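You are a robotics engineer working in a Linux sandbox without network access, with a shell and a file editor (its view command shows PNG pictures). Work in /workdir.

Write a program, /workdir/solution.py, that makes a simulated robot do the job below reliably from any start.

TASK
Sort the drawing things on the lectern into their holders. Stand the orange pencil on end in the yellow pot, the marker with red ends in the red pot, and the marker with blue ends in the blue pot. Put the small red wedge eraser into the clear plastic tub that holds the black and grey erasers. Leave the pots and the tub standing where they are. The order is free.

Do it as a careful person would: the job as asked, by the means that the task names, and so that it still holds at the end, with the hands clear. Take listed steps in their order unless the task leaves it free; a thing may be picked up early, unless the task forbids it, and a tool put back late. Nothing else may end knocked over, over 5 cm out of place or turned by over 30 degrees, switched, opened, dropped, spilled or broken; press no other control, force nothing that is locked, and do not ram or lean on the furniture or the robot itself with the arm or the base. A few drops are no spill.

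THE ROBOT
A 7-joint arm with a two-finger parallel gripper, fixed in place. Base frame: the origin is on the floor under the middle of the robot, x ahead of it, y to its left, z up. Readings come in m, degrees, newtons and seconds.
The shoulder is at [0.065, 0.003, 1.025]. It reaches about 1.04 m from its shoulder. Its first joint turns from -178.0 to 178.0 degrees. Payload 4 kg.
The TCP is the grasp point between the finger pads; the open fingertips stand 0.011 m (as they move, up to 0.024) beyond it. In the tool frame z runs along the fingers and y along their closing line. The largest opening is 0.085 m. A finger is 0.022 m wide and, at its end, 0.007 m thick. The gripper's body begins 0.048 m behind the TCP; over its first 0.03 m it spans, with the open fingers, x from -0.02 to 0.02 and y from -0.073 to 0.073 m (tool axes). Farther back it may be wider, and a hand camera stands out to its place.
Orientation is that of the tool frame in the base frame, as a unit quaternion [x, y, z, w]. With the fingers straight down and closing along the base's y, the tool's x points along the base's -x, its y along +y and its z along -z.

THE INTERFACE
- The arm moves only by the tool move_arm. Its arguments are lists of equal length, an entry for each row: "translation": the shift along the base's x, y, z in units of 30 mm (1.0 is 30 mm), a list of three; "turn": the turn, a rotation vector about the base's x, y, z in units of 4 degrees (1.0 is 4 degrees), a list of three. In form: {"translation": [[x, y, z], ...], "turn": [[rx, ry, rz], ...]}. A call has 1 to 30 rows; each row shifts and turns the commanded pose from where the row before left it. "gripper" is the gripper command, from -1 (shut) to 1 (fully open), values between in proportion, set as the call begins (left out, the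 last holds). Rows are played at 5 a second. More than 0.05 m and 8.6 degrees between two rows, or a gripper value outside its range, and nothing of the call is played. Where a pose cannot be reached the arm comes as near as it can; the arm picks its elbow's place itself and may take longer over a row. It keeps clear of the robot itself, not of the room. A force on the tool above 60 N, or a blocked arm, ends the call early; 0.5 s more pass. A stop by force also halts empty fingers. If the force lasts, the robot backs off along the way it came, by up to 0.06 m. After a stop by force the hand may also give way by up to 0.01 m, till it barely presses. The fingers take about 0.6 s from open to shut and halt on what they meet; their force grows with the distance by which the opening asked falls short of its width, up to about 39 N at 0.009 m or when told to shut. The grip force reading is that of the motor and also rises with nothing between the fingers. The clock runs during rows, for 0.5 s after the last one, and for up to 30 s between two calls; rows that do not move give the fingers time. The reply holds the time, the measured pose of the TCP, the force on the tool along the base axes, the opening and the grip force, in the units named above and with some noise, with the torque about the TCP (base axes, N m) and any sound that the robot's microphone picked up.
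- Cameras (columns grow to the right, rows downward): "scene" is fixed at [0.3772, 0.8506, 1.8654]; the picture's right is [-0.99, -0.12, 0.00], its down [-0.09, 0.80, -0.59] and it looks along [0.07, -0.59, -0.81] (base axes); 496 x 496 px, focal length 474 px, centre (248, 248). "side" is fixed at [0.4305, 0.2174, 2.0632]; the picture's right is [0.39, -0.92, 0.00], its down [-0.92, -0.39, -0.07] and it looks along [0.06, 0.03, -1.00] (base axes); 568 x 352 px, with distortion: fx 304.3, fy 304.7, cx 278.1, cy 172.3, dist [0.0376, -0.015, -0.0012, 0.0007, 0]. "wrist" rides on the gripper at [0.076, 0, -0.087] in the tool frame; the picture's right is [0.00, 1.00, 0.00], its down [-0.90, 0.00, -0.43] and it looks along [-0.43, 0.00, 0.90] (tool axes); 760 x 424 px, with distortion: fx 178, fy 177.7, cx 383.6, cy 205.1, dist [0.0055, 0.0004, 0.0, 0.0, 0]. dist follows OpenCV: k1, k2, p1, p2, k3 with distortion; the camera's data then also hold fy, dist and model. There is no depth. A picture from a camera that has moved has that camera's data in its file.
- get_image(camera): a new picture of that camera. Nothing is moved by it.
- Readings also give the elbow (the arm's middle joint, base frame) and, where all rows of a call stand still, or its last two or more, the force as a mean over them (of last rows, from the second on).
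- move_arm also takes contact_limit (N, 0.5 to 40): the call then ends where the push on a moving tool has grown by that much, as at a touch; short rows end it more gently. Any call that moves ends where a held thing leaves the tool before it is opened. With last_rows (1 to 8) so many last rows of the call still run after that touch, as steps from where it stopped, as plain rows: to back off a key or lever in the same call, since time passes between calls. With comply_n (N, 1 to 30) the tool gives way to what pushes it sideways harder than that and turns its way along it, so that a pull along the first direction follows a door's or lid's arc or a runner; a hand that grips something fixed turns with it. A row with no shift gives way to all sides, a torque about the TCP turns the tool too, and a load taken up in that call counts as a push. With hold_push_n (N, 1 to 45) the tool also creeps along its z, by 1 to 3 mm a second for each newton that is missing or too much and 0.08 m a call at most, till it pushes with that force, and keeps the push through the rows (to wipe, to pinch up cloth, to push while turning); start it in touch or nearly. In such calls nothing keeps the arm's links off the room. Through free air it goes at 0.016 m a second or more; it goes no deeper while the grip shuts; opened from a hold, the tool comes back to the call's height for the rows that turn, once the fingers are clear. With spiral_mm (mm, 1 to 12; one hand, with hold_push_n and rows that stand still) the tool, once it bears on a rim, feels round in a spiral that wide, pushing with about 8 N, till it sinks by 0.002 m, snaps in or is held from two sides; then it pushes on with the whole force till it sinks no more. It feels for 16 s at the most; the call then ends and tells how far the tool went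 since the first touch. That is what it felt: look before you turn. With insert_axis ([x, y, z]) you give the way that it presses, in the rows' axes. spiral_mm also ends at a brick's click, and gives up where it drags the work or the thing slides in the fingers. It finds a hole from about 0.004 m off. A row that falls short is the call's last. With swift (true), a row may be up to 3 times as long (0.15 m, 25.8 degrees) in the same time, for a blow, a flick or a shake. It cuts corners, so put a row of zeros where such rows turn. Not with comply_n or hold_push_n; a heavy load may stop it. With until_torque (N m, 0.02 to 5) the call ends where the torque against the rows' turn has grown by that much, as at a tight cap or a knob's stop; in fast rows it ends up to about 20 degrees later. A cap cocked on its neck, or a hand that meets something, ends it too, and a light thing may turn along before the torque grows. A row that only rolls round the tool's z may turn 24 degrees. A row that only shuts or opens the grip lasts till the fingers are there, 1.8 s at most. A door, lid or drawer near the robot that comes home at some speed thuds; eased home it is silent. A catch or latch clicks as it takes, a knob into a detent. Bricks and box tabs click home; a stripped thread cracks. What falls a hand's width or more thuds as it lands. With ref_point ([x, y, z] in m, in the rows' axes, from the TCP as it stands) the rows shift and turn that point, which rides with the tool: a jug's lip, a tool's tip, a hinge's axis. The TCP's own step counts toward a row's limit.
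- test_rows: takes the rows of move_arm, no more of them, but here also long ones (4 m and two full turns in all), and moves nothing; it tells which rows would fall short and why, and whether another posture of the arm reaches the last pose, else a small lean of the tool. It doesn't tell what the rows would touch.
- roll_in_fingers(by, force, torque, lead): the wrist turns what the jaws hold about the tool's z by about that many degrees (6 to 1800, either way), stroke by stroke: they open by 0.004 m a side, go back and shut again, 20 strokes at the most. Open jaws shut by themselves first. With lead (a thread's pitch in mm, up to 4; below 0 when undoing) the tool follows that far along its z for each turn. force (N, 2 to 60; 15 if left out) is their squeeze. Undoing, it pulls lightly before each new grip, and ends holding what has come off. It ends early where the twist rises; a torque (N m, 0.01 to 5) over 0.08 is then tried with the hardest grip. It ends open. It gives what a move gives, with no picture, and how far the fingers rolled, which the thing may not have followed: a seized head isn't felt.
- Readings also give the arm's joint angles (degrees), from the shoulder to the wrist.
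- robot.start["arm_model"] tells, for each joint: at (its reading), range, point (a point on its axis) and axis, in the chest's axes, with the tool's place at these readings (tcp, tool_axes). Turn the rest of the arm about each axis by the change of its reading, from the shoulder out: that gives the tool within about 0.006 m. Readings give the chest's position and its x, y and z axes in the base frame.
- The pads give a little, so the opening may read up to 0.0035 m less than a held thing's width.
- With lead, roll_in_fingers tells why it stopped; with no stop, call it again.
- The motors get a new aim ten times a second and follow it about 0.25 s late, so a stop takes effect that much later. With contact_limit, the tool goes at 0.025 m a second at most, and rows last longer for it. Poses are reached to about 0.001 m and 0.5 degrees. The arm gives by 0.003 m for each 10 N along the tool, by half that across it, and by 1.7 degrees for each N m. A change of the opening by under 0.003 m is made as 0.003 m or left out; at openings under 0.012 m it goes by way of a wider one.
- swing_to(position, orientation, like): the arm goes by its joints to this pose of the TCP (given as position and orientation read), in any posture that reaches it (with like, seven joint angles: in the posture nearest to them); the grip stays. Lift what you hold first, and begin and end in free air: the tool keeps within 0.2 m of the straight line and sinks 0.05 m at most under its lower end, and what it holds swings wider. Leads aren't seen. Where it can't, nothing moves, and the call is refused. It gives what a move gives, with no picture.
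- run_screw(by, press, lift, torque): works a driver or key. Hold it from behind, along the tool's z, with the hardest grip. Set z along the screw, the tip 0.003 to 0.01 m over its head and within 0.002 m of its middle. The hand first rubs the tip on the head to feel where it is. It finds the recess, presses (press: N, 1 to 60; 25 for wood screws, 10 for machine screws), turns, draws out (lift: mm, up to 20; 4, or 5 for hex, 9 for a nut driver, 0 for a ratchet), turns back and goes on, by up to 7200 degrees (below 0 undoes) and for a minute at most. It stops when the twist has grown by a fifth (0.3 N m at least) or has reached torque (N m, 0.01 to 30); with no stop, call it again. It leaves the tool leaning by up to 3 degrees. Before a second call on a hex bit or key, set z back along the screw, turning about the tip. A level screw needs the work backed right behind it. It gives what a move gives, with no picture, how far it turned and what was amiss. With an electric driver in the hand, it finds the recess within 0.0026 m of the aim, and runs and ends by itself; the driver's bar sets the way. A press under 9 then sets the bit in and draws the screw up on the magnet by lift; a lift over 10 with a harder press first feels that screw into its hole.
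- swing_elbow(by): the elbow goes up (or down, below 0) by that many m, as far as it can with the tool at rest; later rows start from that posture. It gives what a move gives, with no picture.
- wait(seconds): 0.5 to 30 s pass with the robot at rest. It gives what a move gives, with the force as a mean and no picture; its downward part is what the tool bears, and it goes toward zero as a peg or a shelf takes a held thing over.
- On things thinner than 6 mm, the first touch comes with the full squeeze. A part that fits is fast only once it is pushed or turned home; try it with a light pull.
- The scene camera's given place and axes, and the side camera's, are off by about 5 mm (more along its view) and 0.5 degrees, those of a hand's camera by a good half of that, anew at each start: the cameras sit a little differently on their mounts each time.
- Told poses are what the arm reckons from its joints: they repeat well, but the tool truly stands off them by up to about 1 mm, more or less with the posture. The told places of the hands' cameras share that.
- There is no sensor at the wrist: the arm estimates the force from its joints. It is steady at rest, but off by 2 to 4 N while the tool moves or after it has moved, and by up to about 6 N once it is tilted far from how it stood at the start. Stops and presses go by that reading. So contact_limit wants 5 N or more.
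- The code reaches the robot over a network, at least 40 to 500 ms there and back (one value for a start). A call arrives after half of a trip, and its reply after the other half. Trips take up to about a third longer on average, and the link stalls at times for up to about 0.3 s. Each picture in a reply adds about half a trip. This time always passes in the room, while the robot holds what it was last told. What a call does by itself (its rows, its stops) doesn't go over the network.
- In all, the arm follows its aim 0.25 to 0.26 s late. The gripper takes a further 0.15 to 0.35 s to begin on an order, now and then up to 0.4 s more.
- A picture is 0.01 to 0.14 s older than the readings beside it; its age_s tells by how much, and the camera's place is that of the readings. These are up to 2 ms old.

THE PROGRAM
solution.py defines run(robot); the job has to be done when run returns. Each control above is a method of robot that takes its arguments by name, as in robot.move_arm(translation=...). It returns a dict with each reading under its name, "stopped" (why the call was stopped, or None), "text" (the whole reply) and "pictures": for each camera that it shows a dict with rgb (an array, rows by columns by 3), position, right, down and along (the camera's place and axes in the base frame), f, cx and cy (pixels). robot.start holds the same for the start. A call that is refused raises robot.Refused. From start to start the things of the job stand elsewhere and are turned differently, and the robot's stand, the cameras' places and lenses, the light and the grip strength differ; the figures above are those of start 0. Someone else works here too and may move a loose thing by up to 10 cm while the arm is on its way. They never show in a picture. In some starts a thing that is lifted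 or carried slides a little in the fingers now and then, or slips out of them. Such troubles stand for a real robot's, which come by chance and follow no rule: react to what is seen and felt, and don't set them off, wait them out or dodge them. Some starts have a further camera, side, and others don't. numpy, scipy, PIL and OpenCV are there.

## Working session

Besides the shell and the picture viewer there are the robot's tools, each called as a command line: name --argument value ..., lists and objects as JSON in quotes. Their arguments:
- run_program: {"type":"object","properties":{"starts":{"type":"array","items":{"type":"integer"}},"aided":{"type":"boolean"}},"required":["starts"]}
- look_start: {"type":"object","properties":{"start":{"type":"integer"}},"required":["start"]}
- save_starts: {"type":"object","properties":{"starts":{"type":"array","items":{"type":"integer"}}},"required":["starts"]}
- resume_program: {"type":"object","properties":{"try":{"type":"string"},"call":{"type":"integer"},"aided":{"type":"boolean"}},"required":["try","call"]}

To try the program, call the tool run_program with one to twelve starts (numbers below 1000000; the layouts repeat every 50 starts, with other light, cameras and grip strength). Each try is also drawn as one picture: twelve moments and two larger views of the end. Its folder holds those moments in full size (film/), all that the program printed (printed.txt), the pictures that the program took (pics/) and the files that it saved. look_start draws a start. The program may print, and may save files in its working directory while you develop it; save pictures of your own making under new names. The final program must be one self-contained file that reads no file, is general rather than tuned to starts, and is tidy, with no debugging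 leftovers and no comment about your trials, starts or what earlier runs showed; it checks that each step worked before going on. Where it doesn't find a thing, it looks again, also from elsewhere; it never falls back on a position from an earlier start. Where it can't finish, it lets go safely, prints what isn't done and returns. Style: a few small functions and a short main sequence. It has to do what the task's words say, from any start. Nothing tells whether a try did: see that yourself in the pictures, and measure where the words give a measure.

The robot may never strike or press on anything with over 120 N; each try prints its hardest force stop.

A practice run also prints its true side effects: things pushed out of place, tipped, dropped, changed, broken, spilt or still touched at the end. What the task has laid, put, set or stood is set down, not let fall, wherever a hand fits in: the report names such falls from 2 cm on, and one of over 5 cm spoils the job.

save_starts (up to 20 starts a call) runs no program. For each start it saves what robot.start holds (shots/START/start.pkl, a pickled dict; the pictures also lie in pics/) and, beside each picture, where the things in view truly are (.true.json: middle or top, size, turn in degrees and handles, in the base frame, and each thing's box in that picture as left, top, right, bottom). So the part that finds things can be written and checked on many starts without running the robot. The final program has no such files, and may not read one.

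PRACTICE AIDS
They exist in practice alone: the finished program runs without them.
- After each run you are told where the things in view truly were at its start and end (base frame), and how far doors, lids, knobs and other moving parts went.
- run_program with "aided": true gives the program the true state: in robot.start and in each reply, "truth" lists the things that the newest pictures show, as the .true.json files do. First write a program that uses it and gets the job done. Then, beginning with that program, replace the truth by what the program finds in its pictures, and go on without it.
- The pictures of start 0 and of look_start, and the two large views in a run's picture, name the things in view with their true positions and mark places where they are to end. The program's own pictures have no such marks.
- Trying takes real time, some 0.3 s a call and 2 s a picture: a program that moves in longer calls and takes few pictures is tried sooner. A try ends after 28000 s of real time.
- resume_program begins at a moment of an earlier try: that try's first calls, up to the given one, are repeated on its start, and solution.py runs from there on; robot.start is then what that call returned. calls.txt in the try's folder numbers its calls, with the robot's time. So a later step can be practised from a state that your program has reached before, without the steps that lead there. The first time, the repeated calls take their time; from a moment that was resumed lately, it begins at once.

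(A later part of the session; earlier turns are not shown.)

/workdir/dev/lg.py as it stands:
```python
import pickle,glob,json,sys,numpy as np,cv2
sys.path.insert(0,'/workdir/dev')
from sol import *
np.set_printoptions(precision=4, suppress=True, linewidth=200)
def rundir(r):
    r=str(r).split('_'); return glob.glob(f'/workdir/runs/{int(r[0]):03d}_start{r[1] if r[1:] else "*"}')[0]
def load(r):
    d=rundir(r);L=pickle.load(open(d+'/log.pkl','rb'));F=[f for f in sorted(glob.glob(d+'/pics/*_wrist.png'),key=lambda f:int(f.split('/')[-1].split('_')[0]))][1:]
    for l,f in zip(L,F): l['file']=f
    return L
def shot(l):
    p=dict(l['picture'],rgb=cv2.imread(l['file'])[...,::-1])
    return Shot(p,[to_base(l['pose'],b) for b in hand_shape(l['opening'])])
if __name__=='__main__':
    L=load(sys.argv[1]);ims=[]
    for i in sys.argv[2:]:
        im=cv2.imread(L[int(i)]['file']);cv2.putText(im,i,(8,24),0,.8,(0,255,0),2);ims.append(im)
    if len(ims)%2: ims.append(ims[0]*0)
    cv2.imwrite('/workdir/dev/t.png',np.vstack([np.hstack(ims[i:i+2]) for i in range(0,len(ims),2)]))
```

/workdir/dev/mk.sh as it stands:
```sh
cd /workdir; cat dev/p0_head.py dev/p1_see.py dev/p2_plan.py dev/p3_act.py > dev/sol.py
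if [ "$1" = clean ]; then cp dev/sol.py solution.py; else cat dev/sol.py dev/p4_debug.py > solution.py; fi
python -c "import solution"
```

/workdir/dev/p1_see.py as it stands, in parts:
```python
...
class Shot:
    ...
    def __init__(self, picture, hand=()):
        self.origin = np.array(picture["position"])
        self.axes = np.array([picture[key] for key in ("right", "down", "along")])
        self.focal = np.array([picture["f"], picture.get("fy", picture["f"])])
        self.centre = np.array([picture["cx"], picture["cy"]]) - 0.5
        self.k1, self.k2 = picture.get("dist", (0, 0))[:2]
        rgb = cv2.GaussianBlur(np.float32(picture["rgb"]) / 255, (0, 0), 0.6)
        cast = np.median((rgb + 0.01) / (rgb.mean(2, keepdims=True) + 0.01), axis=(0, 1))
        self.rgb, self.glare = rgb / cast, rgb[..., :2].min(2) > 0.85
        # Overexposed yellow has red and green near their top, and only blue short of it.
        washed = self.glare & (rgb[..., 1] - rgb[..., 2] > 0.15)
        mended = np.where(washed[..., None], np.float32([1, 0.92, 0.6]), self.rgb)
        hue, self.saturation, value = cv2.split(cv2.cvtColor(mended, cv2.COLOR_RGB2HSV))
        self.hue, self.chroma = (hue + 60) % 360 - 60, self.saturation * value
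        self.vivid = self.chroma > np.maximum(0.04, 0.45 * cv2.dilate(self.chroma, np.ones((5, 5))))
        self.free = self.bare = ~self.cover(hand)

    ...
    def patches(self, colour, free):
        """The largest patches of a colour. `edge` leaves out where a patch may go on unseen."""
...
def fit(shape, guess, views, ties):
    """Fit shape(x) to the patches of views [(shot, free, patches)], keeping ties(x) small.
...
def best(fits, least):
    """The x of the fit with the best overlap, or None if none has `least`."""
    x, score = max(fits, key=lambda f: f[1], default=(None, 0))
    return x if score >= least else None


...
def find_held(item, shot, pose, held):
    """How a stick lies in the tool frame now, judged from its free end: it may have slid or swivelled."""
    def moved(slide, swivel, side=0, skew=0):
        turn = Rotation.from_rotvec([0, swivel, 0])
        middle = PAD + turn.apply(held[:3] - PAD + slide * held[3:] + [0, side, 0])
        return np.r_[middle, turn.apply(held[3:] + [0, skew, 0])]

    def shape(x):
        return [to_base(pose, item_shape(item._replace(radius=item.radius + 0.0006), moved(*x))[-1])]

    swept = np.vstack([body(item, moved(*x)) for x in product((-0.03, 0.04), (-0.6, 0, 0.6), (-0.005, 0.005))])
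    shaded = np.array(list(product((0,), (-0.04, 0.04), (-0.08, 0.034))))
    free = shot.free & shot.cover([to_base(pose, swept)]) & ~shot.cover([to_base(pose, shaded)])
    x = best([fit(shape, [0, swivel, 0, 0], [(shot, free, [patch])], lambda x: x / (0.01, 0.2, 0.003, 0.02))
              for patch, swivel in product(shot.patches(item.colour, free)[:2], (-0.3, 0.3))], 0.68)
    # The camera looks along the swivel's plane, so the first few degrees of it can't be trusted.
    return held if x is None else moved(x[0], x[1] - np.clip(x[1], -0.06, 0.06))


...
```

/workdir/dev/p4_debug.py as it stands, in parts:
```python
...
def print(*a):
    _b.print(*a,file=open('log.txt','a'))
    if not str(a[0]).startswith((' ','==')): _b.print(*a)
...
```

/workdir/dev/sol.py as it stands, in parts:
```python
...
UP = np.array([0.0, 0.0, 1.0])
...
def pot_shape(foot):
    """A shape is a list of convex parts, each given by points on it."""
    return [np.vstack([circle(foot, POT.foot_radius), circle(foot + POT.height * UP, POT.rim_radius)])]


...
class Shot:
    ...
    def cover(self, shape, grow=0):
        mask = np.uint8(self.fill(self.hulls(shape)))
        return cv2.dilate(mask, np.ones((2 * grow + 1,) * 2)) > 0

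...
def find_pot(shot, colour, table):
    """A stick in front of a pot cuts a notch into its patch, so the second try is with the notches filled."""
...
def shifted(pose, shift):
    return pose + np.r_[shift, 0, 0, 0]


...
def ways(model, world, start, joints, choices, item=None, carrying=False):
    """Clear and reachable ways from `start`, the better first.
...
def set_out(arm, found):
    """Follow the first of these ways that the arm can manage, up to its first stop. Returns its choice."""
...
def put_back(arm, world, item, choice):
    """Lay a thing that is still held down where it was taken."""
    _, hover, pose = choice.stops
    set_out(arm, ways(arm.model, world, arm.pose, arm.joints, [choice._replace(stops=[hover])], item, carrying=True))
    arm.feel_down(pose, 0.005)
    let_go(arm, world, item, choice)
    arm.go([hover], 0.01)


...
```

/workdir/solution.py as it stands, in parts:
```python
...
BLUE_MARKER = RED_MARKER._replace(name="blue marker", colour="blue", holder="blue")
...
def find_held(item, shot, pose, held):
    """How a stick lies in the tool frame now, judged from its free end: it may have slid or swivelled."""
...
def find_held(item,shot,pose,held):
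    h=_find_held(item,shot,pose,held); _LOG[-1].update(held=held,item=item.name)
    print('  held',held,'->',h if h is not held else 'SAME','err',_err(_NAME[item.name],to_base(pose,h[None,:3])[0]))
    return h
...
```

View /workdir/dev/t.png

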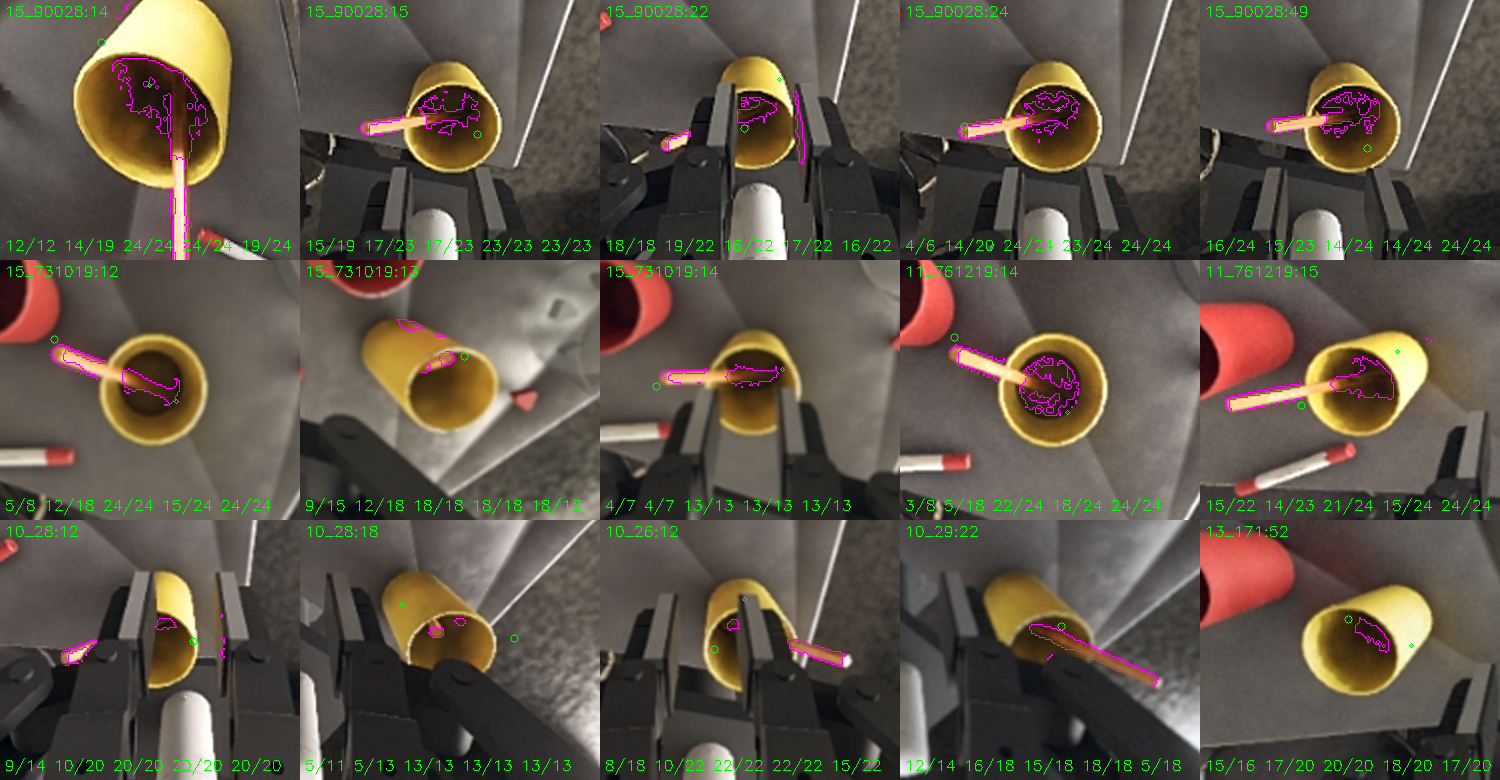

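```bash
cd /workdir/dev; export OMP_NUM_THREADS=1; cat > tc.py <<'E'
from lg import *
for a in '15_90028:14 15_90028:15 15_731019:12 15_731019:14 11_761219:14 11_761219:15 13_171:52 9_19:43 9_19:6 10_28:9'.split():
    r,i=a.split(':');l=load(r)[int(i)];s=shot(l);foot=find_pot(s,'yellow',l['table'])
    if foot is None: continue
    raw=cv2.GaussianBlur(np.float32(cv2.imread(l['file'])[...,::-1])/255,(0,0),.6)
    h,sat,v=cv2.split(cv2.cvtColor(np.float32(s.rgb),cv2.COLOR_RGB2HSV));h0=cv2.cvtColor(raw,cv2.COLOR_RGB2HSV)[...,0]
    pot=s.cover(pot_shape(foot));near=s.cover(pot_shape(foot),45)&~s.cover(pot_shape(foot),3)
    warm=(h>12)&(h<70)&(sat>.2)&(raw[...,0]>.88)
    f=lambda m:f'n{m.sum():5d} hue {np.percentile(h[m],[3,25,50,75,97]).round()} raw {np.percentile(h0[m],[3,50,97]).round()}' if m.sum()>5 else '-'
    print(a,'\n  pencil',f(near&warm),'\n  pot   ',f(pot&warm))
E
python tc.py
```

```text
15_90028:14 
  pencil n  105 hue [29. 31. 33. 34. 37.] raw [28. 32. 34.] 
  pot    n 1360 hue [44. 53. 55. 61. 68.] raw [41. 51. 58.]
15_90028:15 
  pencil n   58 hue [29. 32. 33. 34. 35.] raw [28. 32. 33.] 
  pot    n  118 hue [33. 35. 51. 53. 59.] raw [31. 47. 52.]
15_731019:12 
  pencil n   92 hue [27. 29. 31. 31. 32.] raw [28. 31. 33.] 
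  pot    n   58 hue [29. 32. 33. 34. 38.] raw [29. 32. 36.]
15_731019:14 
  pencil n   59 hue [28. 31. 31. 31. 32.] raw [29. 31. 32.] 
  pot    n   51 hue [30. 31. 32. 37. 52.] raw [30. 32. 48.]
11_761219:14 
  pencil n   92 hue [32. 40. 44. 46. 50.] raw [30. 39. 43.] 
  pot    n  192 hue [32. 45. 50. 53. 59.] raw [30. 45. 52.]
11_761219:15 
  pencil n  133 hue [31. 36. 39. 40. 45.] raw [30. 36. 40.] 
  pot    n  605 hue [36. 50. 55. 64. 69.] raw [34. 51. 60.]
13_171:52 
  pencil - 
  pot    n  513 hue [51. 52. 52. 53. 55.] raw [50. 51. 52.]
9_19:43 
  pencil n  109 hue [24. 29. 33. 35. 58.] raw [24. 31. 48.] 
  pot    n  388 hue [29. 47. 52. 61. 69.] raw [28. 47. 57.]
9_19:6 
  pencil n  510 hue [33. 39. 46. 52. 61.] raw [32. 41. 50.] 
  pot    n 1065 hue [46. 56. 65. 68. 70.] raw [42. 56. 60.]
10_28:9 
  pencil n  455 hue [31. 32. 32. 33. 38.] raw [29. 30. 33.] 
  pot    n 1355 hue [51. 53. 55. 60. 68.] raw [46. 48. 53.]
```

```bash
cd /workdir/dev; export OMP_NUM_THREADS=1; head -30 bench.py | cut -c1-200; (time python bench.py 1 3 i) 2>&1 | tail -14 | cut -c1-220; python bench.py 1.5 4 i 2>&1 | tail -10 | cut -c1-220
```

```text
# offline detection benchmark on logged pictures: python bench.py gain [stride] [what]
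from lg import *
import collections,os
from multiprocessing import Pool
RUNS=[f"{int(os.path.basename(d)[:3])}_{d.split('start')[1]}" for d in sorted(glob.glob('/workdir/runs/0*')) if os.path.exists(d+'/log.pkl') and int(os.path.basename(d)[:3])>=7]
gain=float(sys.argv[1]);stride=int(sys.argv[2]);what=sys.argv[3]
def gshot(l):
    im=cv2.imread(l['file'])[...,::-1]
    p=dict(l['picture'],rgb=np.uint8(np.clip(im*gain,0,255)))
    return Shot(p,[to_base(l['pose'],b) for b in hand_shape(l['opening'])])
def one(r):
    out=[]
    for i,l in list(enumerate(load(r)))[::stride]:
        if 'feet' not in l or not l['truth']: continue
        s=gshot(l);T=l['truth'];z=l['table']
        def rec(k,x,name,dz=0):
            if not worth_taking(s,x,x): return
            c=[norm(np.array(t['centre'])-x[:3]-[0,0,dz]) for t in T if t['name']==name]
            out.append((k,f'{r}:{i}',min(c) if c else -1))
        if 'p' in what:
            for c in POTS: rec(c,find_pot(s,c,z),'brush pot',.05)
        s.bare=s.free&~s.cover([pot_shape(l['feet'][c])[0] for c in POTS if c in l['feet']],2)
        if 't' in what: rec('tub',find_tub(s,z,l['feet'].get('tub')),'plastic tub',.034)
        if 'i' in what and l['items']:
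            if 'tub' in l['feet']: rec('pencil',find_pencil(s,z,l['feet']['tub']),'drawing pencil')
            for m in (RED_MARKER,BLUE_MARKER): rec(m.name,find_marker(m,s,s.bare,z),'sketch marker')
            caps=[body(RED_MARKER,l['lies']['red marker'])] if 'red marker' in l['lies'] else []
            rec('eraser',find_eraser(s,s.bare&~s.cover(caps,3),z),'wedge eraser')
    return out
if __name__=='__main__':
blue marker  n=94 med=3.8 n19=2 bad
eraser       n=254 med=5.6 n19=6 bad 7_1:3=147 7_1:21=455 8_10:63=108 8_11:51=166 8_8:3=217 13_154:24=339 13_154:63=118
pencil       n=104 med=4.6 n19=5 bad 9_14:9=191 9_17:18=143 9_19:42=179 13_164:15=182 13_164:21=216 13_164:45=214 13_171:90=46 14_208:9=38
red marker   n=120 med=4.2 n19=3 bad

real	0m48.079s
user	1m32.756s
sys	0m0.795s
blue marker  n=74 med=3.4 n19=1 bad
eraser       n=186 med=5.4 n19=3 bad 7_4:4=150 8_10:32=108 9_18:12=155 11_761219:4=386 12_107:24=20 12_107:28=22 13_154:20=148 13_154:24=339
pencil       n=63 med=5.1 n19=1 bad 7_1:28=109 7_2:40=121 8_10:20=147 8_10:52=148 8_13:16=118 9_17:4=47 9_19:32=43 9_24:8=206
red marker   n=79 med=3.6 n19=1 bad
```

```bash
cd /workdir; export OMP_NUM_THREADS=1; python - <<'E'
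def sub(path, a, b):
    s=open(path).read(); assert s.count(a)==1,(path,a,s.count(a)); open(path,'w').write(s.replace(a,b))
P1='dev/p1_see.py'
sub(P1,"""        # Overexposed yellow has red and green near their top, and only blue short of it.
        washed = self.glare & (rgb[..., 1] - rgb[..., 2] > 0.15)
        mended = np.where(washed[..., None], np.float32([1, 0.92, 0.6]), self.rgb)
        hue, self.saturation, value = cv2.split(cv2.cvtColor(mended, cv2.COLOR_RGB2HSV))
""","""        hue, self.saturation, value = cv2.split(cv2.cvtColor(self.rgb, cv2.COLOR_RGB2HSV))
        # Overexposure drives yellow towards white and orange towards yellow.
        washed = self.glare & (rgb[..., 1] - rgb[..., 2] > 0.15)
        peach = (rgb[..., 0] > 0.88) & (hue > 29) & (hue < 41) & (self.saturation > 0.25)
        hue[washed], hue[peach] = 48, 29
        self.saturation[washed | peach], value[washed | peach] = 0.4, 1
""")
sub(P1,"""    x = best([fit(shape, [0, swivel, 0, 0], [(shot, free, [patch])], lambda x: x / (0.01, 0.2, 0.003, 0.02))
              for patch, swivel in product(shot.patches(item.colour, free)[:2], (-0.3, 0.3))], 0.68)
""","""    likely = np.array([0.01, 0.2, 0.003, 0.02])
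    fits = [fit(shape, [0, swivel, 0, 0], [(shot, free, [patch])], lambda x: x / likely)
            for patch, swivel in product(shot.patches(item.colour, free)[:2], (-0.3, 0.3))]
    x = best([(x, score) for x, score in fits if norm((x / likely)[2:]) < 3.7], 0.68)
""")
E
sh dev/mk.sh; cd dev; python tstand4.py | head -1; python tswivel.py; python bench.py 1 3 i | cut -c1-220; python bench.py 1.5 4 pi | cut -c1-220
```

```text
old thr0.6: miss 52/450 false 12/278; thr0.65: miss 63/450 false 9/278; thr0.7: miss 67/450 false 5/278; thr0.75: miss 70/450 false 3/278; thr0.8: miss 74/450 false 1/278; thr0.85: miss 82/450 false 1/278;
pencil (0, 0) 24 side [3. 6. 9.] along [2. 5. 9.] bias 0.3 same 2 9_25:10
pencil (12, 0) 24 side [3. 7. 9.] along [ 3. 10. 11.] bias 0.3 same 2 9_25:10
pencil (0, 12) 24 side [11. 19. 26.] along [3. 6. 8.] bias 4.2 same 2 9_19:6
pencil (-8, -25) 24 side [11. 21. 49.] along [ 2.  7. 19.] bias -6.0 same 2 11_761219:9
marker (0, 0) 48 side [ 2.  8. 14.] along [3. 7. 9.] bias 0.4 same 5 11_20205:24
marker (12, 0) 48 side [ 2.  8. 15.] along [ 3. 11. 22.] bias 0.2 same 7 8_7:19
marker (0, 12) 48 side [11. 26. 39.] along [2. 7. 9.] bias 5.1 same 7 8_7:19
marker (-8, -25) 48 side [ 6. 38. 49.] along [ 3. 22. 27.] bias -2.7 same 6 8_9:23
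blue marker  n=94 med=3.8 n19=2 bad
eraser       n=254 med=5.6 n19=6 bad 7_1:3=147 7_1:21=455 8_10:63=108 8_11:51=166 8_8:3=217 13_154:24=339 13_154:63=118
pencil       n=104 med=4.6 n19=5 bad 9_14:9=191 9_17:18=143 9_19:42=178 13_164:15=182 13_164:21=216 13_164:45=214 14_208:9=38 14_208:24=51
red marker   n=120 med=4.2 n19=3 bad
blue         n=174 med=4.4 n19=1 bad
blue marker  n=74 med=3.4 n19=1 bad
eraser       n=186 med=5.4 n19=3 bad 7_4:4=150 8_10:32=108 9_18:12=155 11_761219:4=386 12_107:24=20 12_107:28=22 13_154:20=148 13_154:24=339
pencil       n=62 med=5.6 n19=3 bad 7_2:40=121 8_10:20=147 8_10:52=148 9_19:4=40 11_333310:16=159 12_107:44=180 14_208:12=63 14_208:16=68
red          n=232 med=3.9 n19=8 bad
red marker   n=79 med=3.6 n19=1 bad
yellow       n=153 med=4.1 n19=3 bad 12_107:24=20
```

```bash
cd /workdir/dev; export OMP_NUM_THREADS=1; python - <<'E'
from lg import *
import collections
C=pickle.load(open('stand_cases.pkl','rb'));S,T=pickle.load(open('stand_scores.pkl','rb'))
R=collections.defaultdict(list)
for c,s in zip(C,S):
    if c[2]: R[c[0]].append((c[1],s[0]))
for r,v in R.items():
    a=np.array([x[1] for x in v])
    if (a<.75).mean()>.3 or r in('15_90028','15_731019'): print(r,len(a),' '.join(f'{i}:{x:.2f}' for i,x in v[:14]))
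L=load('15_731019');l=L[33];print(find_held(BLUE_MARKER,shot(l),l['pose'],l['held']))
E
cd ..; sh dev/mk.sh clean; awk 'length>120' solution.py; grep -n "environ\|open(\|pickle\|truth" solution.py; grep -n "print(" solution.py
```

```text
9_24 7 8:1.00 9:0.00 10:1.00 15:1.00 16:0.00 20:1.00 27:0.50
10_23 3 7:1.00 8:0.54 27:1.00
10_26 4 11:1.00 12:0.44 18:0.91 30:0.46
10_28 5 11:1.00 12:0.50 18:0.38 23:1.00 31:1.00
10_29 6 15:1.00 16:0.88 22:0.28 23:1.00 24:0.50 35:1.00
11_761219 11 14:0.38 15:0.81 16:0.87 17:1.00 20:0.88 21:0.50 22:1.00 26:1.00 32:1.00 33:0.61 34:0.62
15_731019 19 12:1.00 13:0.73 14:1.00 16:0.88 17:0.80 18:0.94 19:0.95 20:1.00 23:1.00 24:0.68 25:1.00 29:1.00 36:1.00 37:1.00
15_90028 19 14:0.74 15:1.00 19:0.58 22:0.73 24:1.00 25:1.00 29:0.88 36:0.07 37:0.95 38:0.00 49:1.00 54:0.56 57:0.62 59:1.00
[0.0519 0.0017 0.0261 0.9962 0.     0.0872]
1067:            print(f"{item.name}: {why}")
1079:        print("Nothing is done: the pots weren't found.")
1087:                print(f"{item.name}: {why}")
1091:            print("All four things are in their holders.")
1093:    print("Not done:", ", ".join(item.name for item in ITEMS if item not in world.done))
```

```bash
cd /workdir; python - <<'E'
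def sub(path, a, b):
    s=open(path).read(); assert s.count(a)==1,(path,a,s.count(a)); open(path,'w').write(s.replace(a,b))
sub('dev/p3_act.py','''    """Lay a thing that is still held down where it was taken."""
    _, hover, pose = choice.stops
    set_out(arm, ways(arm.model, world, arm.pose, arm.joints, [choice._replace(stops=[hover])], item, carrying=True))
''','''    """Lay a thing that is still held down where it was taken, or else on what is right below the hand."""
    _, hover, pose = choice.stops
    back = ways(arm.model, world, arm.pose, arm.joints, [choice._replace(stops=[hover])], item, carrying=True)
    try:
        set_out(arm, back)
    except (Setback, arm.robot.Refused):
        hover, pose = arm.pose, shifted(arm.pose, (pose[2] - arm.pose[2]) * UP)
''')
E
sh dev/mk.sh clean; cmp solution.py dev/sol.py && md5sum solution.py; tail -52 solution.py
```

```text
accb6268b2d50d6a67d3ac1d21c01330  solution.py


def put_back(arm, world, item, choice):
    """Lay a thing that is still held down where it was taken, or else on what is right below the hand."""
    _, hover, pose = choice.stops
    back = ways(arm.model, world, arm.pose, arm.joints, [choice._replace(stops=[hover])], item, carrying=True)
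    try:
        set_out(arm, back)
    except (Setback, arm.robot.Refused):
        hover, pose = arm.pose, shifted(arm.pose, (pose[2] - arm.pose[2]) * UP)
    arm.feel_down(pose, 0.005)
    let_go(arm, world, item, choice)
    arm.go([hover], 0.01)


def put_away(arm, world, item):
    if search(arm, world, {item, item.holder}):
        raise Setback("it or its holder isn't found")
    if item in world.done:
        return
    choice = take(arm, world, item)
    for _ in range(3):
        try:
            return set_down(arm, world, item, carry(arm, world, item, choice.held))
        except (Setback, arm.robot.Refused) as why:
            print(f"{item.name}: {why}")
            if not arm.holds(item):
                if norm((arm.pose[:3] - world.feet[item.holder])[:2]) < 0.1:
                    world.brought.add(item)
                return
    put_back(arm, world, item, choice)


def run(robot):
    arm = Arm(robot)
    world = survey(arm)
    if world is None:
        print("Nothing is done: the pots weren't found.")
        return
    for _ in range(2):
        for item, _ in product(ITEMS, range(3)):
            try:
                if item not in world.done:
                    put_away(arm, world, item)
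            except (Setback, robot.Refused) as why:
                print(f"{item.name}: {why}")
        unseen = search(arm, world, set(ITEMS))
        world.done -= unseen
        if world.done == set(ITEMS):
            print("All four things are in their holders.")
            return
    print("Not done:", ", ".join(item.name for item in ITEMS if item not in world.done))
```

run_program --starts '[30,31,32,33,34,35,36,37,38,39]'

```text
start 30: the program ran to its end; ended at 204 s after 126 calls; force stops 0; side effects: none; picture: runs/016_start30/film.png
truly, at the start (base frame, m): drawing pencil middle [0.489, -0.444, 0.987], turned 45.0 degrees; brush pot middle [0.325, -0.245, 0.995], turned -90.0 degrees; sketch marker middle [0.448, -0.196, 0.952], turned 126.0 degrees; brush pot middle [0.539, -0.157, 0.995], turned 37.0 degrees; sketch marker middle [0.603, 0.137, 0.952], turned -131.0 degrees; brush pot middle [0.745, 0.044, 0.995], turned 172.0 degrees; wedge eraser middle [0.482, -0.294, 0.95], turned 26.0 degrees; plastic tub middle [0.499, -0.435, 0.979], turned -135.0 degrees; wedge eraser middle [0.461, -0.416, 0.954], turned -117.0 degrees; wedge eraser middle [0.505, -0.394, 0.954], turned 171.0 degrees; wedge eraser middle [0.469, -0.464, 0.954], turned -45.0 degrees; wedge eraser middle [0.54, -0.428, 0.954], turned 99.0 degrees; wedge eraser middle [0.518, -0.472, 0.954], turned 27.0 degrees
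truly, at the end (base frame, m): drawing pencil middle [0.327, -0.263, 1.022], turned 75.0 degrees; brush pot middle [0.325, -0.245, 0.995], turned -90.0 degrees; sketch marker middle [0.54, -0.16, 1.021], turned -75.0 degrees; brush pot middle [0.539, -0.157, 0.995], turned 37.0 degrees; sketch marker middle [0.749, 0.048, 1.021], turned 150.0 degrees; brush pot middle [0.745, 0.044, 0.995], turned 172.0 degrees; wedge eraser middle [0.498, -0.429, 0.954], turned 15.0 degrees; plastic tub middle [0.499, -0.435, 0.979], turned -135.0 degrees; wedge eraser middle [0.505, -0.394, 0.954], turned 171.0 degrees; wedge eraser middle [0.462, -0.416, 0.954], turned -117.0 degrees; wedge eraser middle [0.54, -0.428, 0.954], turned 99.0 degrees; wedge eraser middle [0.469, -0.464, 0.954], turned -45.0 degrees; keyboard next key middle [0.75, -0.223, 0.964], slid to -0.0 (shut 0.0, open 0.002); power adapter middle [0.665, -0.396, 0.961], turned -125.0 degrees; wedge eraser middle [0.518, -0.472, 0.954], turned 27.0 degrees; keyboard plot key middle [0.768, -0.241, 0.964], slid to -0.0 (shut 0.0, open 0.002)
truly, parts that move: keyboard next key slides from 0 (shut) to 2 (open) mm: -0 at the start, -0 to -0 on the way, -0 at the end; keyboard back key slides from 0 (shut) to 2 (open) mm: -0 at the start, -0 to -0 on the way, -0 at the end; keyboard plot key slides from 0 (shut) to 2 (open) mm: -0 at the start, -0 to -0 on the way, -0 at the end; keyboard print key slides from 0 (shut) to 2 (open) mm: -0 at the start, -0 to -0 on the way, -0 at the end; monitor screen turns from -15 (shut) to 5 (open) degrees: 0.1 at the start, 0.1 to 0.1 on the way, 0.1 at the end; control panel camera button slides from 0 (shut) to 2 (open) mm: -0 at the start, -0 to -0 on the way, -0 at the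 end; control panel document button slides from 0 (shut) to 2 (open) mm: -0 at the start, -0 to -0 on the way, -0 at the end
All four things are in their holders.

start 31: the program ran to its end; ended at 239 s after 132 calls; force stops 0; side effects: none; picture: runs/016_start31/film.png
truly, at the start (base frame, m): drawing pencil middle [0.71, 0.031, 0.987], turned 90.0 degrees; brush pot middle [0.432, 0.074, 0.995], turned 113.0 degrees; sketch marker middle [0.525, 0.247, 0.952], turned 17.0 degrees; brush pot middle [0.539, 0.357, 0.995], turned -36.0 degrees; sketch marker middle [0.498, 0.612, 0.952], turned 143.0 degrees; brush pot middle [0.515, 0.735, 0.995], turned 78.0 degrees; wedge eraser middle [0.572, 0.148, 0.95], turned 92.0 degrees; plastic tub middle [0.71, 0.045, 0.979], turned -90.0 degrees; wedge eraser middle [0.67, 0.032, 0.954], turned -72.0 degrees; wedge eraser middle [0.686, 0.078, 0.954], turned -144.0 degrees; wedge eraser middle [0.71, 0.003, 0.954], turned 0.0 degrees
truly, at the end (base frame, m): drawing pencil middle [0.443, 0.063, 1.022], turned 136.0 degrees; brush pot middle [0.432, 0.074, 0.995], turned 113.0 degrees; sketch marker middle [0.534, 0.379, 1.021], turned -72.0 degrees; brush pot middle [0.539, 0.357, 0.995], turned -36.0 degrees; sketch marker middle [0.503, 0.722, 1.019], turned -142.0 degrees; brush pot middle [0.515, 0.735, 0.995], turned 78.0 degrees; wedge eraser middle [0.705, 0.052, 0.954], turned 75.0 degrees; plastic tub middle [0.711, 0.045, 0.979], turned -90.0 degrees
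truly, parts that move: keyboard next key slides from 0 (shut) to 2 (open) mm: -0 at the start, -0 to -0 on the way, -0 at the end; keyboard plot key slides from 0 (shut) to 2 (open) mm: -0 at the start, -0 to -0 on the way, -0 at the end; keyboard back key slides from 0 (shut) to 2 (open) mm: -0 at the start, -0 to -0 on the way, -0 at the end; keyboard print key slides from 0 (shut) to 2 (open) mm: -0 at the start, -0 to -0 on the way, -0 at the end; keyboard tray slides from 0 (shut) to 300 (open) mm: 0 at the start, 0 to 0 on the way, 0 at the end; control panel camera button slides from 0 (shut) to 2 (open) mm: -0 at the start, -0 to -0 on the way, -0 at the end; control panel document button slides from 0 (shut) to 2 (open) mm: -0 at the start, -0 to -0 on the way, -0 at the end; control panel computer button slides from 0 (shut) to 2 (open) mm: -0 at the start, -0 to -0 on the way, -0 at the end
All four things are in their holders.

start 32: the program ran to its end; ended at 199 s after 114 calls; force stops 0; side effects: none; picture: runs/016_start32/film.png
truly, at the start (base frame, m): drawing pencil middle [0.66, 0.081, 0.987], turned 90.0 degrees; brush pot middle [0.434, 0.144, 0.995], turned 11.0 degrees; sketch marker middle [0.387, 0.299, 0.952], turned 104.0 degrees; brush pot middle [0.501, 0.301, 0.995], turned -80.0 degrees; sketch marker middle [0.515, 0.687, 0.952], turned 42.0 degrees; brush pot middle [0.556, 0.502, 0.995], turned 33.0 degrees; wedge eraser middle [0.487, 0.409, 0.95], turned 67.0 degrees; plastic tub middle [0.66, 0.095, 0.979], turned -90.0 degrees; wedge eraser middle [0.636, 0.129, 0.954], turned -144.0 degrees; wedge eraser middle [0.62, 0.082, 0.954], turned -72.0 degrees; wedge eraser middle [0.684, 0.129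, 0.954], turned 144.0 degrees; wedge eraser middle [0.66, 0.053, 0.954], turned 0.0 degrees; wedge eraser middle [0.7, 0.082, 0.954], turned 72.0 degrees; power adapter middle [0.75, 0.24, 0.961], turned -80.0 degrees; keyboard next key middle [0.688, 0.422, 0.964], slid to -0.0 (shut 0.0, open 0.002)
truly, at the end (base frame, m): drawing pencil middle [0.441, 0.128, 1.022], turned 125.0 degrees; brush pot middle [0.434, 0.144, 0.995], turned 11.0 degrees; sketch marker middle [0.518, 0.291, 1.02], turned -32.0 degrees; brush pot middle [0.501, 0.301, 0.995], turned -80.0 degrees; sketch marker middle [0.575, 0.507, 1.02], turned -167.0 degrees; brush pot middle [0.556, 0.502, 0.995], turned 33.0 degrees; wedge eraser middle [0.656, 0.096, 0.954], turned 30.0 degrees; plastic tub middle [0.66, 0.095, 0.979], turned -90.0 degrees; wedge eraser middle [0.636, 0.129, 0.954], turned -144.0 degrees; wedge eraser middle [0.62, 0.082, 0.954], turned -72.0 degrees; wedge eraser middle [0.684, 0.129, 0.954], turned 144.0 degrees; wedge eraser middle [0.66, 0.054, 0.954], turned 0.0 degrees; wedge eraser middle [0.7, 0.082, 0.954], turned 72.0 degrees; power adapter middle [0.75, 0.24, 0.961], turned -80.0 degrees; keyboard next key middle [0.688, 0.422, 0.964], slid to -0.0 (shut 0.0, open 0.002); keyboard plot key middle [0.713, 0.423, 0.964], slid to -0.0 (shut 0.0, open 0.002)
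truly, parts that move: keyboard next key slides from 0 (shut) to 2 (open) mm: -0 at the start, -0 to -0 on the way, -0 at the end; keyboard back key slides from 0 (shut) to 2 (open) mm: -0 at the start, -0 to -0 on the way, -0 at the end; keyboard plot key slides from 0 (shut) to 2 (open) mm: -0 at the start, -0 to -0 on the way, -0 at the end; keyboard print key slides from 0 (shut) to 2 (open) mm: -0 at the start, -0 to -0 on the way, -0 at the end; control panel camera button slides from 0 (shut) to 2 (open) mm: -0 at the start, -0 to -0 on the way, -0 at the end; control panel document button slides from 0 (shut) to 2 (open) mm: -0 at the start, -0 to -0 on the way, -0 at the end; monitor screen turns from -15 (shut) to 5 (open) degrees: 0.1 at the start, 0.1 to 0.1 on the way, 0.1 at the end
All four things are in their holders.

start 33: the program ran to its end; ended at 221 s after 133 calls; force stops 0; side effects: none; picture: runs/016_start33/film.png
truly, at the start (base frame, m): drawing pencil middle [0.71, 0.031, 0.987], turned 90.0 degrees; brush pot middle [0.512, 0.142, 0.995], turned -108.0 degrees; sketch marker middle [0.402, 0.266, 0.952], turned -128.0 degrees; brush pot middle [0.529, 0.333, 0.995], turned 97.0 degrees; sketch marker middle [0.484, 0.48, 0.952], turned 28.0 degrees; brush pot middle [0.554, 0.585, 0.995], turned -1.0 degrees; wedge eraser middle [0.487, 0.256, 0.95], turned 98.0 degrees; plastic tub middle [0.71, 0.045, 0.979], turned -90.0 degrees
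truly, at the end (base frame, m): drawing pencil middle [0.52, 0.128, 1.022], turned 123.0 degrees; brush pot middle [0.512, 0.142, 0.995], turned -107.0 degrees; sketch marker middle [0.549, 0.329, 1.02], turned -14.0 degrees; brush pot middle [0.529, 0.333, 0.995], turned 97.0 degrees; sketch marker middle [0.554, 0.604, 1.02], turned -89.0 degrees; brush pot middle [0.554, 0.585, 0.995], turned -1.0 degrees; wedge eraser middle [0.707, 0.047, 0.954], turned 33.0 degrees; plastic tub middle [0.71, 0.045, 0.979], turned -90.0 degrees; wedge eraser middle [0.685, 0.079, 0.954], turned -144.0 degrees; wedge eraser middle [0.67, 0.032, 0.954], turned -72.0 degrees; keyboard next key middle [0.738, 0.372, 0.964], slid to -0.0 (shut 0.0, open 0.002); wedge eraser middle [0.734, 0.079, 0.954], turned 144.0 degrees; keyboard plot key middle [0.763, 0.373, 0.964], slid to -0.0 (shut 0.0, open 0.002); keyboard back key middle [0.737, 0.427, 0.964], slid to -0.0 (shut 0.0, open 0.002); power adapter middle [0.8, 0.19, 0.961], turned -80.0 degrees; wedge eraser middle [0.71, 0.004, 0.954], turned 0.0 degrees
truly, parts that move: keyboard next key slides from 0 (shut) to 2 (open) mm: -0 at the start, -0 to -0 on the way, -0 at the end; keyboard plot key slides from 0 (shut) to 2 (open) mm: -0 at the start, -0 to -0 on the way, -0 at the end; keyboard back key slides from 0 (shut) to 2 (open) mm: -0 at the start, -0 to -0 on the way, -0 at the end; keyboard print key slides from 0 (shut) to 2 (open) mm: -0 at the start, -0 to -0 on the way, -0 at the end; monitor screen turns from -15 (shut) to 5 (open) degrees: 0.1 at the start, 0.1 to 0.1 on the way, 0.1 at the end; control panel camera button slides from 0 (shut) to 2 (open) mm: -0 at the start, -0 to -0 on the way, -0 at the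 end; control panel document button slides from 0 (shut) to 2 (open) mm: -0 at the start, -0 to -0 on the way, -0 at the end
blue marker: it isn't seen from close by
All four things are in their holders.

start 34: the program ran to its end; ended at 228 s after 131 calls; force stops 0; side effects: none; picture: runs/016_start34/film.png
truly, at the start (base frame, m): drawing pencil middle [0.66, 0.031, 0.987], turned 90.0 degrees; brush pot middle [0.423, 0.042, 0.995], turned -133.0 degrees; sketch marker middle [0.38, 0.27, 0.952], turned -90.0 degrees; brush pot middle [0.499, 0.325, 0.995], turned -12.0 degrees; sketch marker middle [0.414, 0.505, 0.952], turned 166.0 degrees; brush pot middle [0.561, 0.522, 0.995], turned 46.0 degrees; wedge eraser middle [0.366, 0.161, 0.95], turned -68.0 degrees; plastic tub middle [0.66, 0.045, 0.979], turned -90.0 degrees; wedge eraser middle [0.62, 0.032, 0.954], turned -72.0 degrees; wedge eraser middle [0.636, 0.079, 0.954], turned -144.0 degrees; wedge eraser middle [0.66, 0.003, 0.954], turned 0.0 degrees; wedge eraser middle [0.684, 0.079, 0.954], turned 144.0 degrees; wedge eraser middle [0.7, 0.032, 0.954], turned 72.0 degrees; handout folder middle [0.485, 0.17, 0.838], turned -93.0 degrees
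truly, at the end (base frame, m): drawing pencil middle [0.433, 0.03, 1.022], turned 123.0 degrees; brush pot middle [0.423, 0.042, 0.995], turned -133.0 degrees; sketch marker middle [0.517, 0.311, 1.021], turned -31.0 degrees; brush pot middle [0.499, 0.325, 0.995], turned -12.0 degrees; sketch marker middle [0.584, 0.526, 1.021], turned 11.0 degrees; brush pot middle [0.561, 0.522, 0.995], turned 46.0 degrees; wedge eraser middle [0.662, 0.047, 0.954], turned -75.0 degrees; plastic tub middle [0.66, 0.045, 0.979], turned -90.0 degrees; keyboard back key middle [0.687, 0.427, 0.964], slid to -0.0 (shut 0.0, open 0.002); keyboard next key middle [0.688, 0.372, 0.964], slid to -0.0 (shut 0.0, open 0.002)
truly, parts that move: keyboard next key slides from 0 (shut) to 2 (open) mm: -0 at the start, -0 to -0 on the way, -0 at the end; keyboard back key slides from 0 (shut) to 2 (open) mm: -0 at the start, -0 to -0 on the way, -0 at the end; keyboard plot key slides from 0 (shut) to 2 (open) mm: -0 at the start, -0 to -0 on the way, -0 at the end; keyboard print key slides from 0 (shut) to 2 (open) mm: -0 at the start, -0 to -0 on the way, -0 at the end; keyboard tray slides from 0 (shut) to 300 (open) mm: 0 at the start, 0 to 0 on the way, 0 at the end; monitor screen turns from -15 (shut) to 5 (open) degrees: 0.1 at the start, 0.1 to 0.1 on the way, 0.1 at the end
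All four things are in their holders.

start 35: the program ran to its end; ended at 204 s after 131 calls; force stops 0; side effects: none; picture: runs/016_start35/film.png
truly, at the start (base frame, m): drawing pencil middle [0.66, 0.031, 0.987], turned 90.0 degrees; brush pot middle [0.416, 0.022, 0.995], turned 9.0 degrees; sketch marker middle [0.35, 0.27, 0.952], turned -107.0 degrees; brush pot middle [0.506, 0.356, 0.995], turned 61.0 degrees; sketch marker middle [0.522, 0.677, 0.952], turned 144.0 degrees; brush pot middle [0.487, 0.557, 0.995], turned -174.0 degrees; wedge eraser middle [0.493, 0.156, 0.95], turned 114.0 degrees; plastic tub middle [0.66, 0.045, 0.979], turned -90.0 degrees
truly, at the end (base frame, m): drawing pencil middle [0.426, 0.009, 1.022], turned 133.0 degrees; brush pot middle [0.416, 0.022, 0.995], turned 9.0 degrees; sketch marker middle [0.528, 0.352, 1.021], turned -14.0 degrees; brush pot middle [0.506, 0.356, 0.995], turned 61.0 degrees; sketch marker middle [0.522, 0.677, 0.952], turned 144.0 degrees; brush pot middle [0.487, 0.557, 0.995], turned -174.0 degrees; wedge eraser middle [0.657, 0.046, 0.954], turned 74.0 degrees; plastic tub middle [0.66, 0.045, 0.979], turned -90.0 degrees; wedge eraser middle [0.621, 0.032, 0.954], turned -72.0 degrees; wedge eraser middle [0.636, 0.079, 0.954], turned -144.0 degrees; wedge eraser middle [0.66, 0.003, 0.954], turned 0.0 degrees; wedge eraser middle [0.685, 0.079, 0.954], turned 144.0 degrees; wedge eraser middle [0.7, 0.032, 0.954], turned 72.0 degrees
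truly, parts that move: keyboard next key slides from 0 (shut) to 2 (open) mm: -0 at the start, -0 to -0 on the way, -0 at the end; keyboard back key slides from 0 (shut) to 2 (open) mm: -0 at the start, -0 to -0 on the way, -0 at the end; keyboard plot key slides from 0 (shut) to 2 (open) mm: -0 at the start, -0 to -0 on the way, -0 at the end; keyboard print key slides from 0 (shut) to 2 (open) mm: -0 at the start, -0 to -0 on the way, -0 at the end
blue marker: there is no clear way
blue marker: there is no clear way
blue marker: there is no clear way
blue marker: there is no clear way
blue marker: there is no clear way
blue marker: there is no clear way
Not done: blue marker

start 36: the program ran to its end; ended at 249 s after 125 calls; force stops 0; side effects: none; picture: runs/016_start36/film.png
truly, at the start (base frame, m): drawing pencil middle [0.66, 0.031, 0.987], turned 90.0 degrees; brush pot middle [0.41, 0.128, 0.995], turned -154.0 degrees; sketch marker middle [0.38, 0.27, 0.952], turned -90.0 degrees; brush pot middle [0.471, 0.355, 0.995], turned -149.0 degrees; sketch marker middle [0.341, 0.706, 0.952], turned -106.0 degrees; brush pot middle [0.54, 0.5, 0.995], turned 110.0 degrees; wedge eraser middle [0.455, 0.011, 0.95], turned 29.0 degrees; plastic tub middle [0.66, 0.045, 0.979], turned -90.0 degrees; wedge eraser middle [0.636, 0.079, 0.954], turned -144.0 degrees; keyboard next key middle [0.688, 0.372, 0.964], slid to -0.0 (shut 0.0, open 0.002); wedge eraser middle [0.62, 0.032, 0.954], turned -72.0 degrees; keyboard back key middle [0.688, 0.427, 0.964], slid to -0.0 (shut 0.0, open 0.002); keyboard plot key middle [0.713, 0.373, 0.964], slid to -0.0 (shut 0.0, open 0.002); wedge eraser middle [0.684, 0.079, 0.954], turned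 144.0 degrees
truly, at the end (base frame, m): drawing pencil middle [0.394, 0.131, 1.022], turned -14.0 degrees; brush pot middle [0.41, 0.128, 0.995], turned -154.0 degrees; sketch marker middle [0.467, 0.376, 1.02], turned -72.0 degrees; brush pot middle [0.471, 0.355, 0.995], turned -149.0 degrees; sketch marker middle [0.554, 0.5, 1.021], turned 0.0 degrees; brush pot middle [0.54, 0.5, 0.995], turned 110.0 degrees; wedge eraser middle [0.657, 0.05, 0.954], turned 31.0 degrees; plastic tub middle [0.66, 0.045, 0.979], turned -90.0 degrees; keyboard next key middle [0.688, 0.372, 0.964], slid to -0.0 (shut 0.0, open 0.002); keyboard back key middle [0.688, 0.427, 0.964], slid to -0.0 (shut 0.0, open 0.002); keyboard plot key middle [0.713, 0.373, 0.964], slid to -0.0 (shut 0.0, open 0.002); keyboard print key middle [0.713, 0.428, 0.964], slid to -0.0 (shut 0.0, open 0.002); keyboard middle [0.725, 0.568, 0.955], turned -89.0 degrees
truly, parts that move: keyboard next key slides from 0 (shut) to 2 (open) mm: -0 at the start, -0 to -0 on the way, -0 at the end; keyboard back key slides from 0 (shut) to 2 (open) mm: -0 at the start, -0 to -0 on the way, -0 at the end; keyboard plot key slides from 0 (shut) to 2 (open) mm: -0 at the start, -0 to -0 on the way, -0 at the end; keyboard print key slides from 0 (shut) to 2 (open) mm: -0 at the start, -0 to -0 on the way, -0 at the end; monitor screen turns from -15 (shut) to 5 (open) degrees: 0.1 at the start, 0.1 to 0.1 on the way, 0.1 at the end
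All four things are in their holders.

start 37: the program ran to its end; ended at 242 s after 130 calls; force stops 0; side effects: none; picture: runs/016_start37/film.png
truly, at the start (base frame, m): drawing pencil middle [0.71, 0.031, 0.987], turned 90.0 degrees; brush pot middle [0.419, 0.052, 0.995], turned 81.0 degrees; sketch marker middle [0.386, 0.257, 0.952], turned -104.0 degrees; brush pot middle [0.499, 0.351, 0.995], turned -64.0 degrees; sketch marker middle [0.582, 0.587, 0.952], turned -4.0 degrees; brush pot middle [0.564, 0.675, 0.995], turned 159.0 degrees; wedge eraser middle [0.491, 0.179, 0.95], turned -138.0 degrees; plastic tub middle [0.71, 0.045, 0.979], turned -90.0 degrees
truly, at the end (base frame, m): drawing pencil middle [0.432, 0.043, 1.022], turned 140.0 degrees; brush pot middle [0.419, 0.052, 0.995], turned 81.0 degrees; sketch marker middle [0.502, 0.352, 1.021], turned 150.0 degrees; brush pot middle [0.499, 0.351, 0.995], turned -64.0 degrees; sketch marker middle [0.56, 0.656, 1.02], turned 79.0 degrees; brush pot middle [0.564, 0.675, 0.995], turned 159.0 degrees; wedge eraser middle [0.711, 0.045, 0.954], turned -164.0 degrees; plastic tub middle [0.71, 0.045, 0.979], turned -90.0 degrees; keyboard back key middle [0.738, 0.427, 0.964], slid to -0.0 (shut 0.0, open 0.002); keyboard next key middle [0.738, 0.372, 0.964], slid to -0.0 (shut 0.0, open 0.002); keyboard print key middle [0.763, 0.428, 0.964], slid to -0.0 (shut 0.0, open 0.002); keyboard plot key middle [0.763, 0.373, 0.964], slid to -0.0 (shut 0.0, open 0.002)
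truly, parts that move: keyboard next key slides from 0 (shut) to 2 (open) mm: -0 at the start, -0 to -0 on the way, -0 at the end; keyboard plot key slides from 0 (shut) to 2 (open) mm: -0 at the start, -0 to -0 on the way, -0 at the end; keyboard back key slides from 0 (shut) to 2 (open) mm: -0 at the start, -0 to -0 on the way, -0 at the end; keyboard print key slides from 0 (shut) to 2 (open) mm: -0 at the start, -0 to -0 on the way, -0 at the end; control panel camera button slides from 0 (shut) to 2 (open) mm: -0 at the start, -0 to -0 on the way, -0 at the end; control panel document button slides from 0 (shut) to 2 (open) mm: -0 at the start, -0 to -0 on the way, -0 at the end; monitor screen turns from -15 (shut) to 5 (open) degrees: 0.1 at the start, 0.1 to 0.1 on the way, 0.1 at the end; control panel computer button slides from 0 (shut) to 2 (open) mm: -0 at the start, -0 to -0 on the way, -0 at the end
All four things are in their holders.

start 38: the program ran to its end; ended at 226 s after 120 calls; force stops 0; side effects: none; picture: runs/016_start38/film.png
truly, at the start (base frame, m): drawing pencil middle [0.66, 0.081, 0.987], turned 90.0 degrees; brush pot middle [0.384, 0.099, 0.995], turned 156.0 degrees; sketch marker middle [0.367, 0.307, 0.952], turned -150.0 degrees; brush pot middle [0.516, 0.347, 0.995], turned 59.0 degrees; sketch marker middle [0.417, 0.521, 0.952], turned 101.0 degrees; brush pot middle [0.505, 0.483, 0.995], turned 167.0 degrees; wedge eraser middle [0.415, 0.413, 0.95], turned -28.0 degrees; plastic tub middle [0.66, 0.095, 0.979], turned -90.0 degrees
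truly, at the end (base frame, m): drawing pencil middle [0.369, 0.106, 1.022], turned -28.0 degrees; brush pot middle [0.384, 0.099, 0.995], turned 156.0 degrees; sketch marker middle [0.515, 0.367, 1.02], turned 93.0 degrees; brush pot middle [0.516, 0.347, 0.995], turned 59.0 degrees; sketch marker middle [0.526, 0.479, 1.02], turned -23.0 degrees; brush pot middle [0.505, 0.483, 0.995], turned 167.0 degrees; wedge eraser middle [0.665, 0.095, 0.954], turned -44.0 degrees; plastic tub middle [0.661, 0.095, 0.979], turned -90.0 degrees; keyboard next key middle [0.689, 0.422, 0.964], slid to -0.0 (shut 0.0, open 0.002); keyboard back key middle [0.688, 0.477, 0.964], slid to -0.0 (shut 0.0, open 0.002); keyboard plot key middle [0.713, 0.423, 0.964], slid to -0.0 (shut 0.0, open 0.002); keyboard print key middle [0.713, 0.478, 0.964], slid to -0.0 (shut 0.0, open 0.002); wedge eraser middle [0.636, 0.129, 0.954], turned -144.0 degrees; power adapter middle [0.75, 0.24, 0.961], turned -80.0 degrees; wedge eraser middle [0.621, 0.082, 0.954], turned -72.0 degrees; wedge eraser middle [0.685, 0.129, 0.954], turned 144.0 degrees
truly, parts that move: keyboard next key slides from 0 (shut) to 2 (open) mm: -0 at the start, -0 to -0 on the way, -0 at the end; keyboard back key slides from 0 (shut) to 2 (open) mm: -0 at the start, -0 to -0 on the way, -0 at the end; keyboard plot key slides from 0 (shut) to 2 (open) mm: -0 at the start, -0 to -0 on the way, -0 at the end; keyboard print key slides from 0 (shut) to 2 (open) mm: -0 at the start, -0 to -0 on the way, -0 at the end; keyboard tray slides from 0 (shut) to 300 (open) mm: 0 at the start, 0 to 0 on the way, 0 at the end; monitor screen turns from -15 (shut) to 5 (open) degrees: 0.1 at the start, 0.1 to 0.1 on the way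, 0.1 at the end
All four things are in their holders.

start 39: the program ran to its end; ended at 256 s after 130 calls; force stops 0; side effects: none; picture: runs/016_start39/film.png
truly, at the start (base frame, m): drawing pencil middle [0.66, 0.081, 0.987], turned 90.0 degrees; brush pot middle [0.387, 0.054, 0.995], turned -74.0 degrees; sketch marker middle [0.355, 0.296, 0.952], turned -47.0 degrees; brush pot middle [0.536, 0.385, 0.995], turned -46.0 degrees; sketch marker middle [0.385, 0.749, 0.952], turned -37.0 degrees; brush pot middle [0.539, 0.531, 0.995], turned -27.0 degrees; wedge eraser middle [0.503, 0.216, 0.95], turned -129.0 degrees; plastic tub middle [0.66, 0.095, 0.979], turned -90.0 degrees; wedge eraser middle [0.636, 0.129, 0.954], turned -144.0 degrees
truly, at the end (base frame, m): drawing pencil middle [0.372, 0.063, 1.022], turned -48.0 degrees; brush pot middle [0.387, 0.054, 0.995], turned -74.0 degrees; sketch marker middle [0.546, 0.383, 1.021], turned 165.0 degrees; brush pot middle [0.536, 0.385, 0.995], turned -46.0 degrees; sketch marker middle [0.548, 0.534, 1.021], turned -165.0 degrees; brush pot middle [0.539, 0.531, 0.995], turned -27.0 degrees; wedge eraser middle [0.66, 0.096, 0.954], turned -120.0 degrees; plastic tub middle [0.66, 0.095, 0.979], turned -90.0 degrees; keyboard next key middle [0.689, 0.422, 0.964], slid to -0.0 (shut 0.0, open 0.002); keyboard back key middle [0.688, 0.477, 0.964], slid to -0.0 (shut 0.0, open 0.002); keyboard plot key middle [0.713, 0.423, 0.964], slid to -0.0 (shut 0.0, open 0.002); keyboard print key middle [0.713, 0.478, 0.964], slid to -0.0 (shut 0.0, open 0.002); wedge eraser middle [0.636, 0.129, 0.954], turned -144.0 degrees; power adapter middle [0.75, 0.24, 0.961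], turned -80.0 degrees
truly, parts that move: keyboard next key slides from 0 (shut) to 2 (open) mm: -0 at the start, -0 to -0 on the way, -0 at the end; keyboard back key slides from 0 (shut) to 2 (open) mm: -0 at the start, -0 to -0 on the way, -0 at the end; keyboard plot key slides from 0 (shut) to 2 (open) mm: -0 at the start, -0 to -0 on the way, -0 at the end; keyboard print key slides from 0 (shut) to 2 (open) mm: -0 at the start, -0 to -0 on the way, -0 at the end; control panel camera button slides from 0 (shut) to 2 (open) mm: -0 at the start, -0 to -0 on the way, -0 at the end; control panel document button slides from 0 (shut) to 2 (open) mm: -0 at the start, -0 to -0 on the way, -0 at the end; control panel computer button slides from 0 (shut) to 2 (open) mm: -0 at the start, -0 to -0 on the way, -0 at the end; monitor screen turns from -15 (shut) to 5 (open) degrees: 0.1 at the start, 0.1 to 0.1 on the way, 0.1 at the end
All four things are in their holders.
```

save_starts --starts '[35]'

```text
shots/35: start.pkl, pics/000_scene.true.json, pics/000_wrist.true.json, pics/000_side.true.json
```

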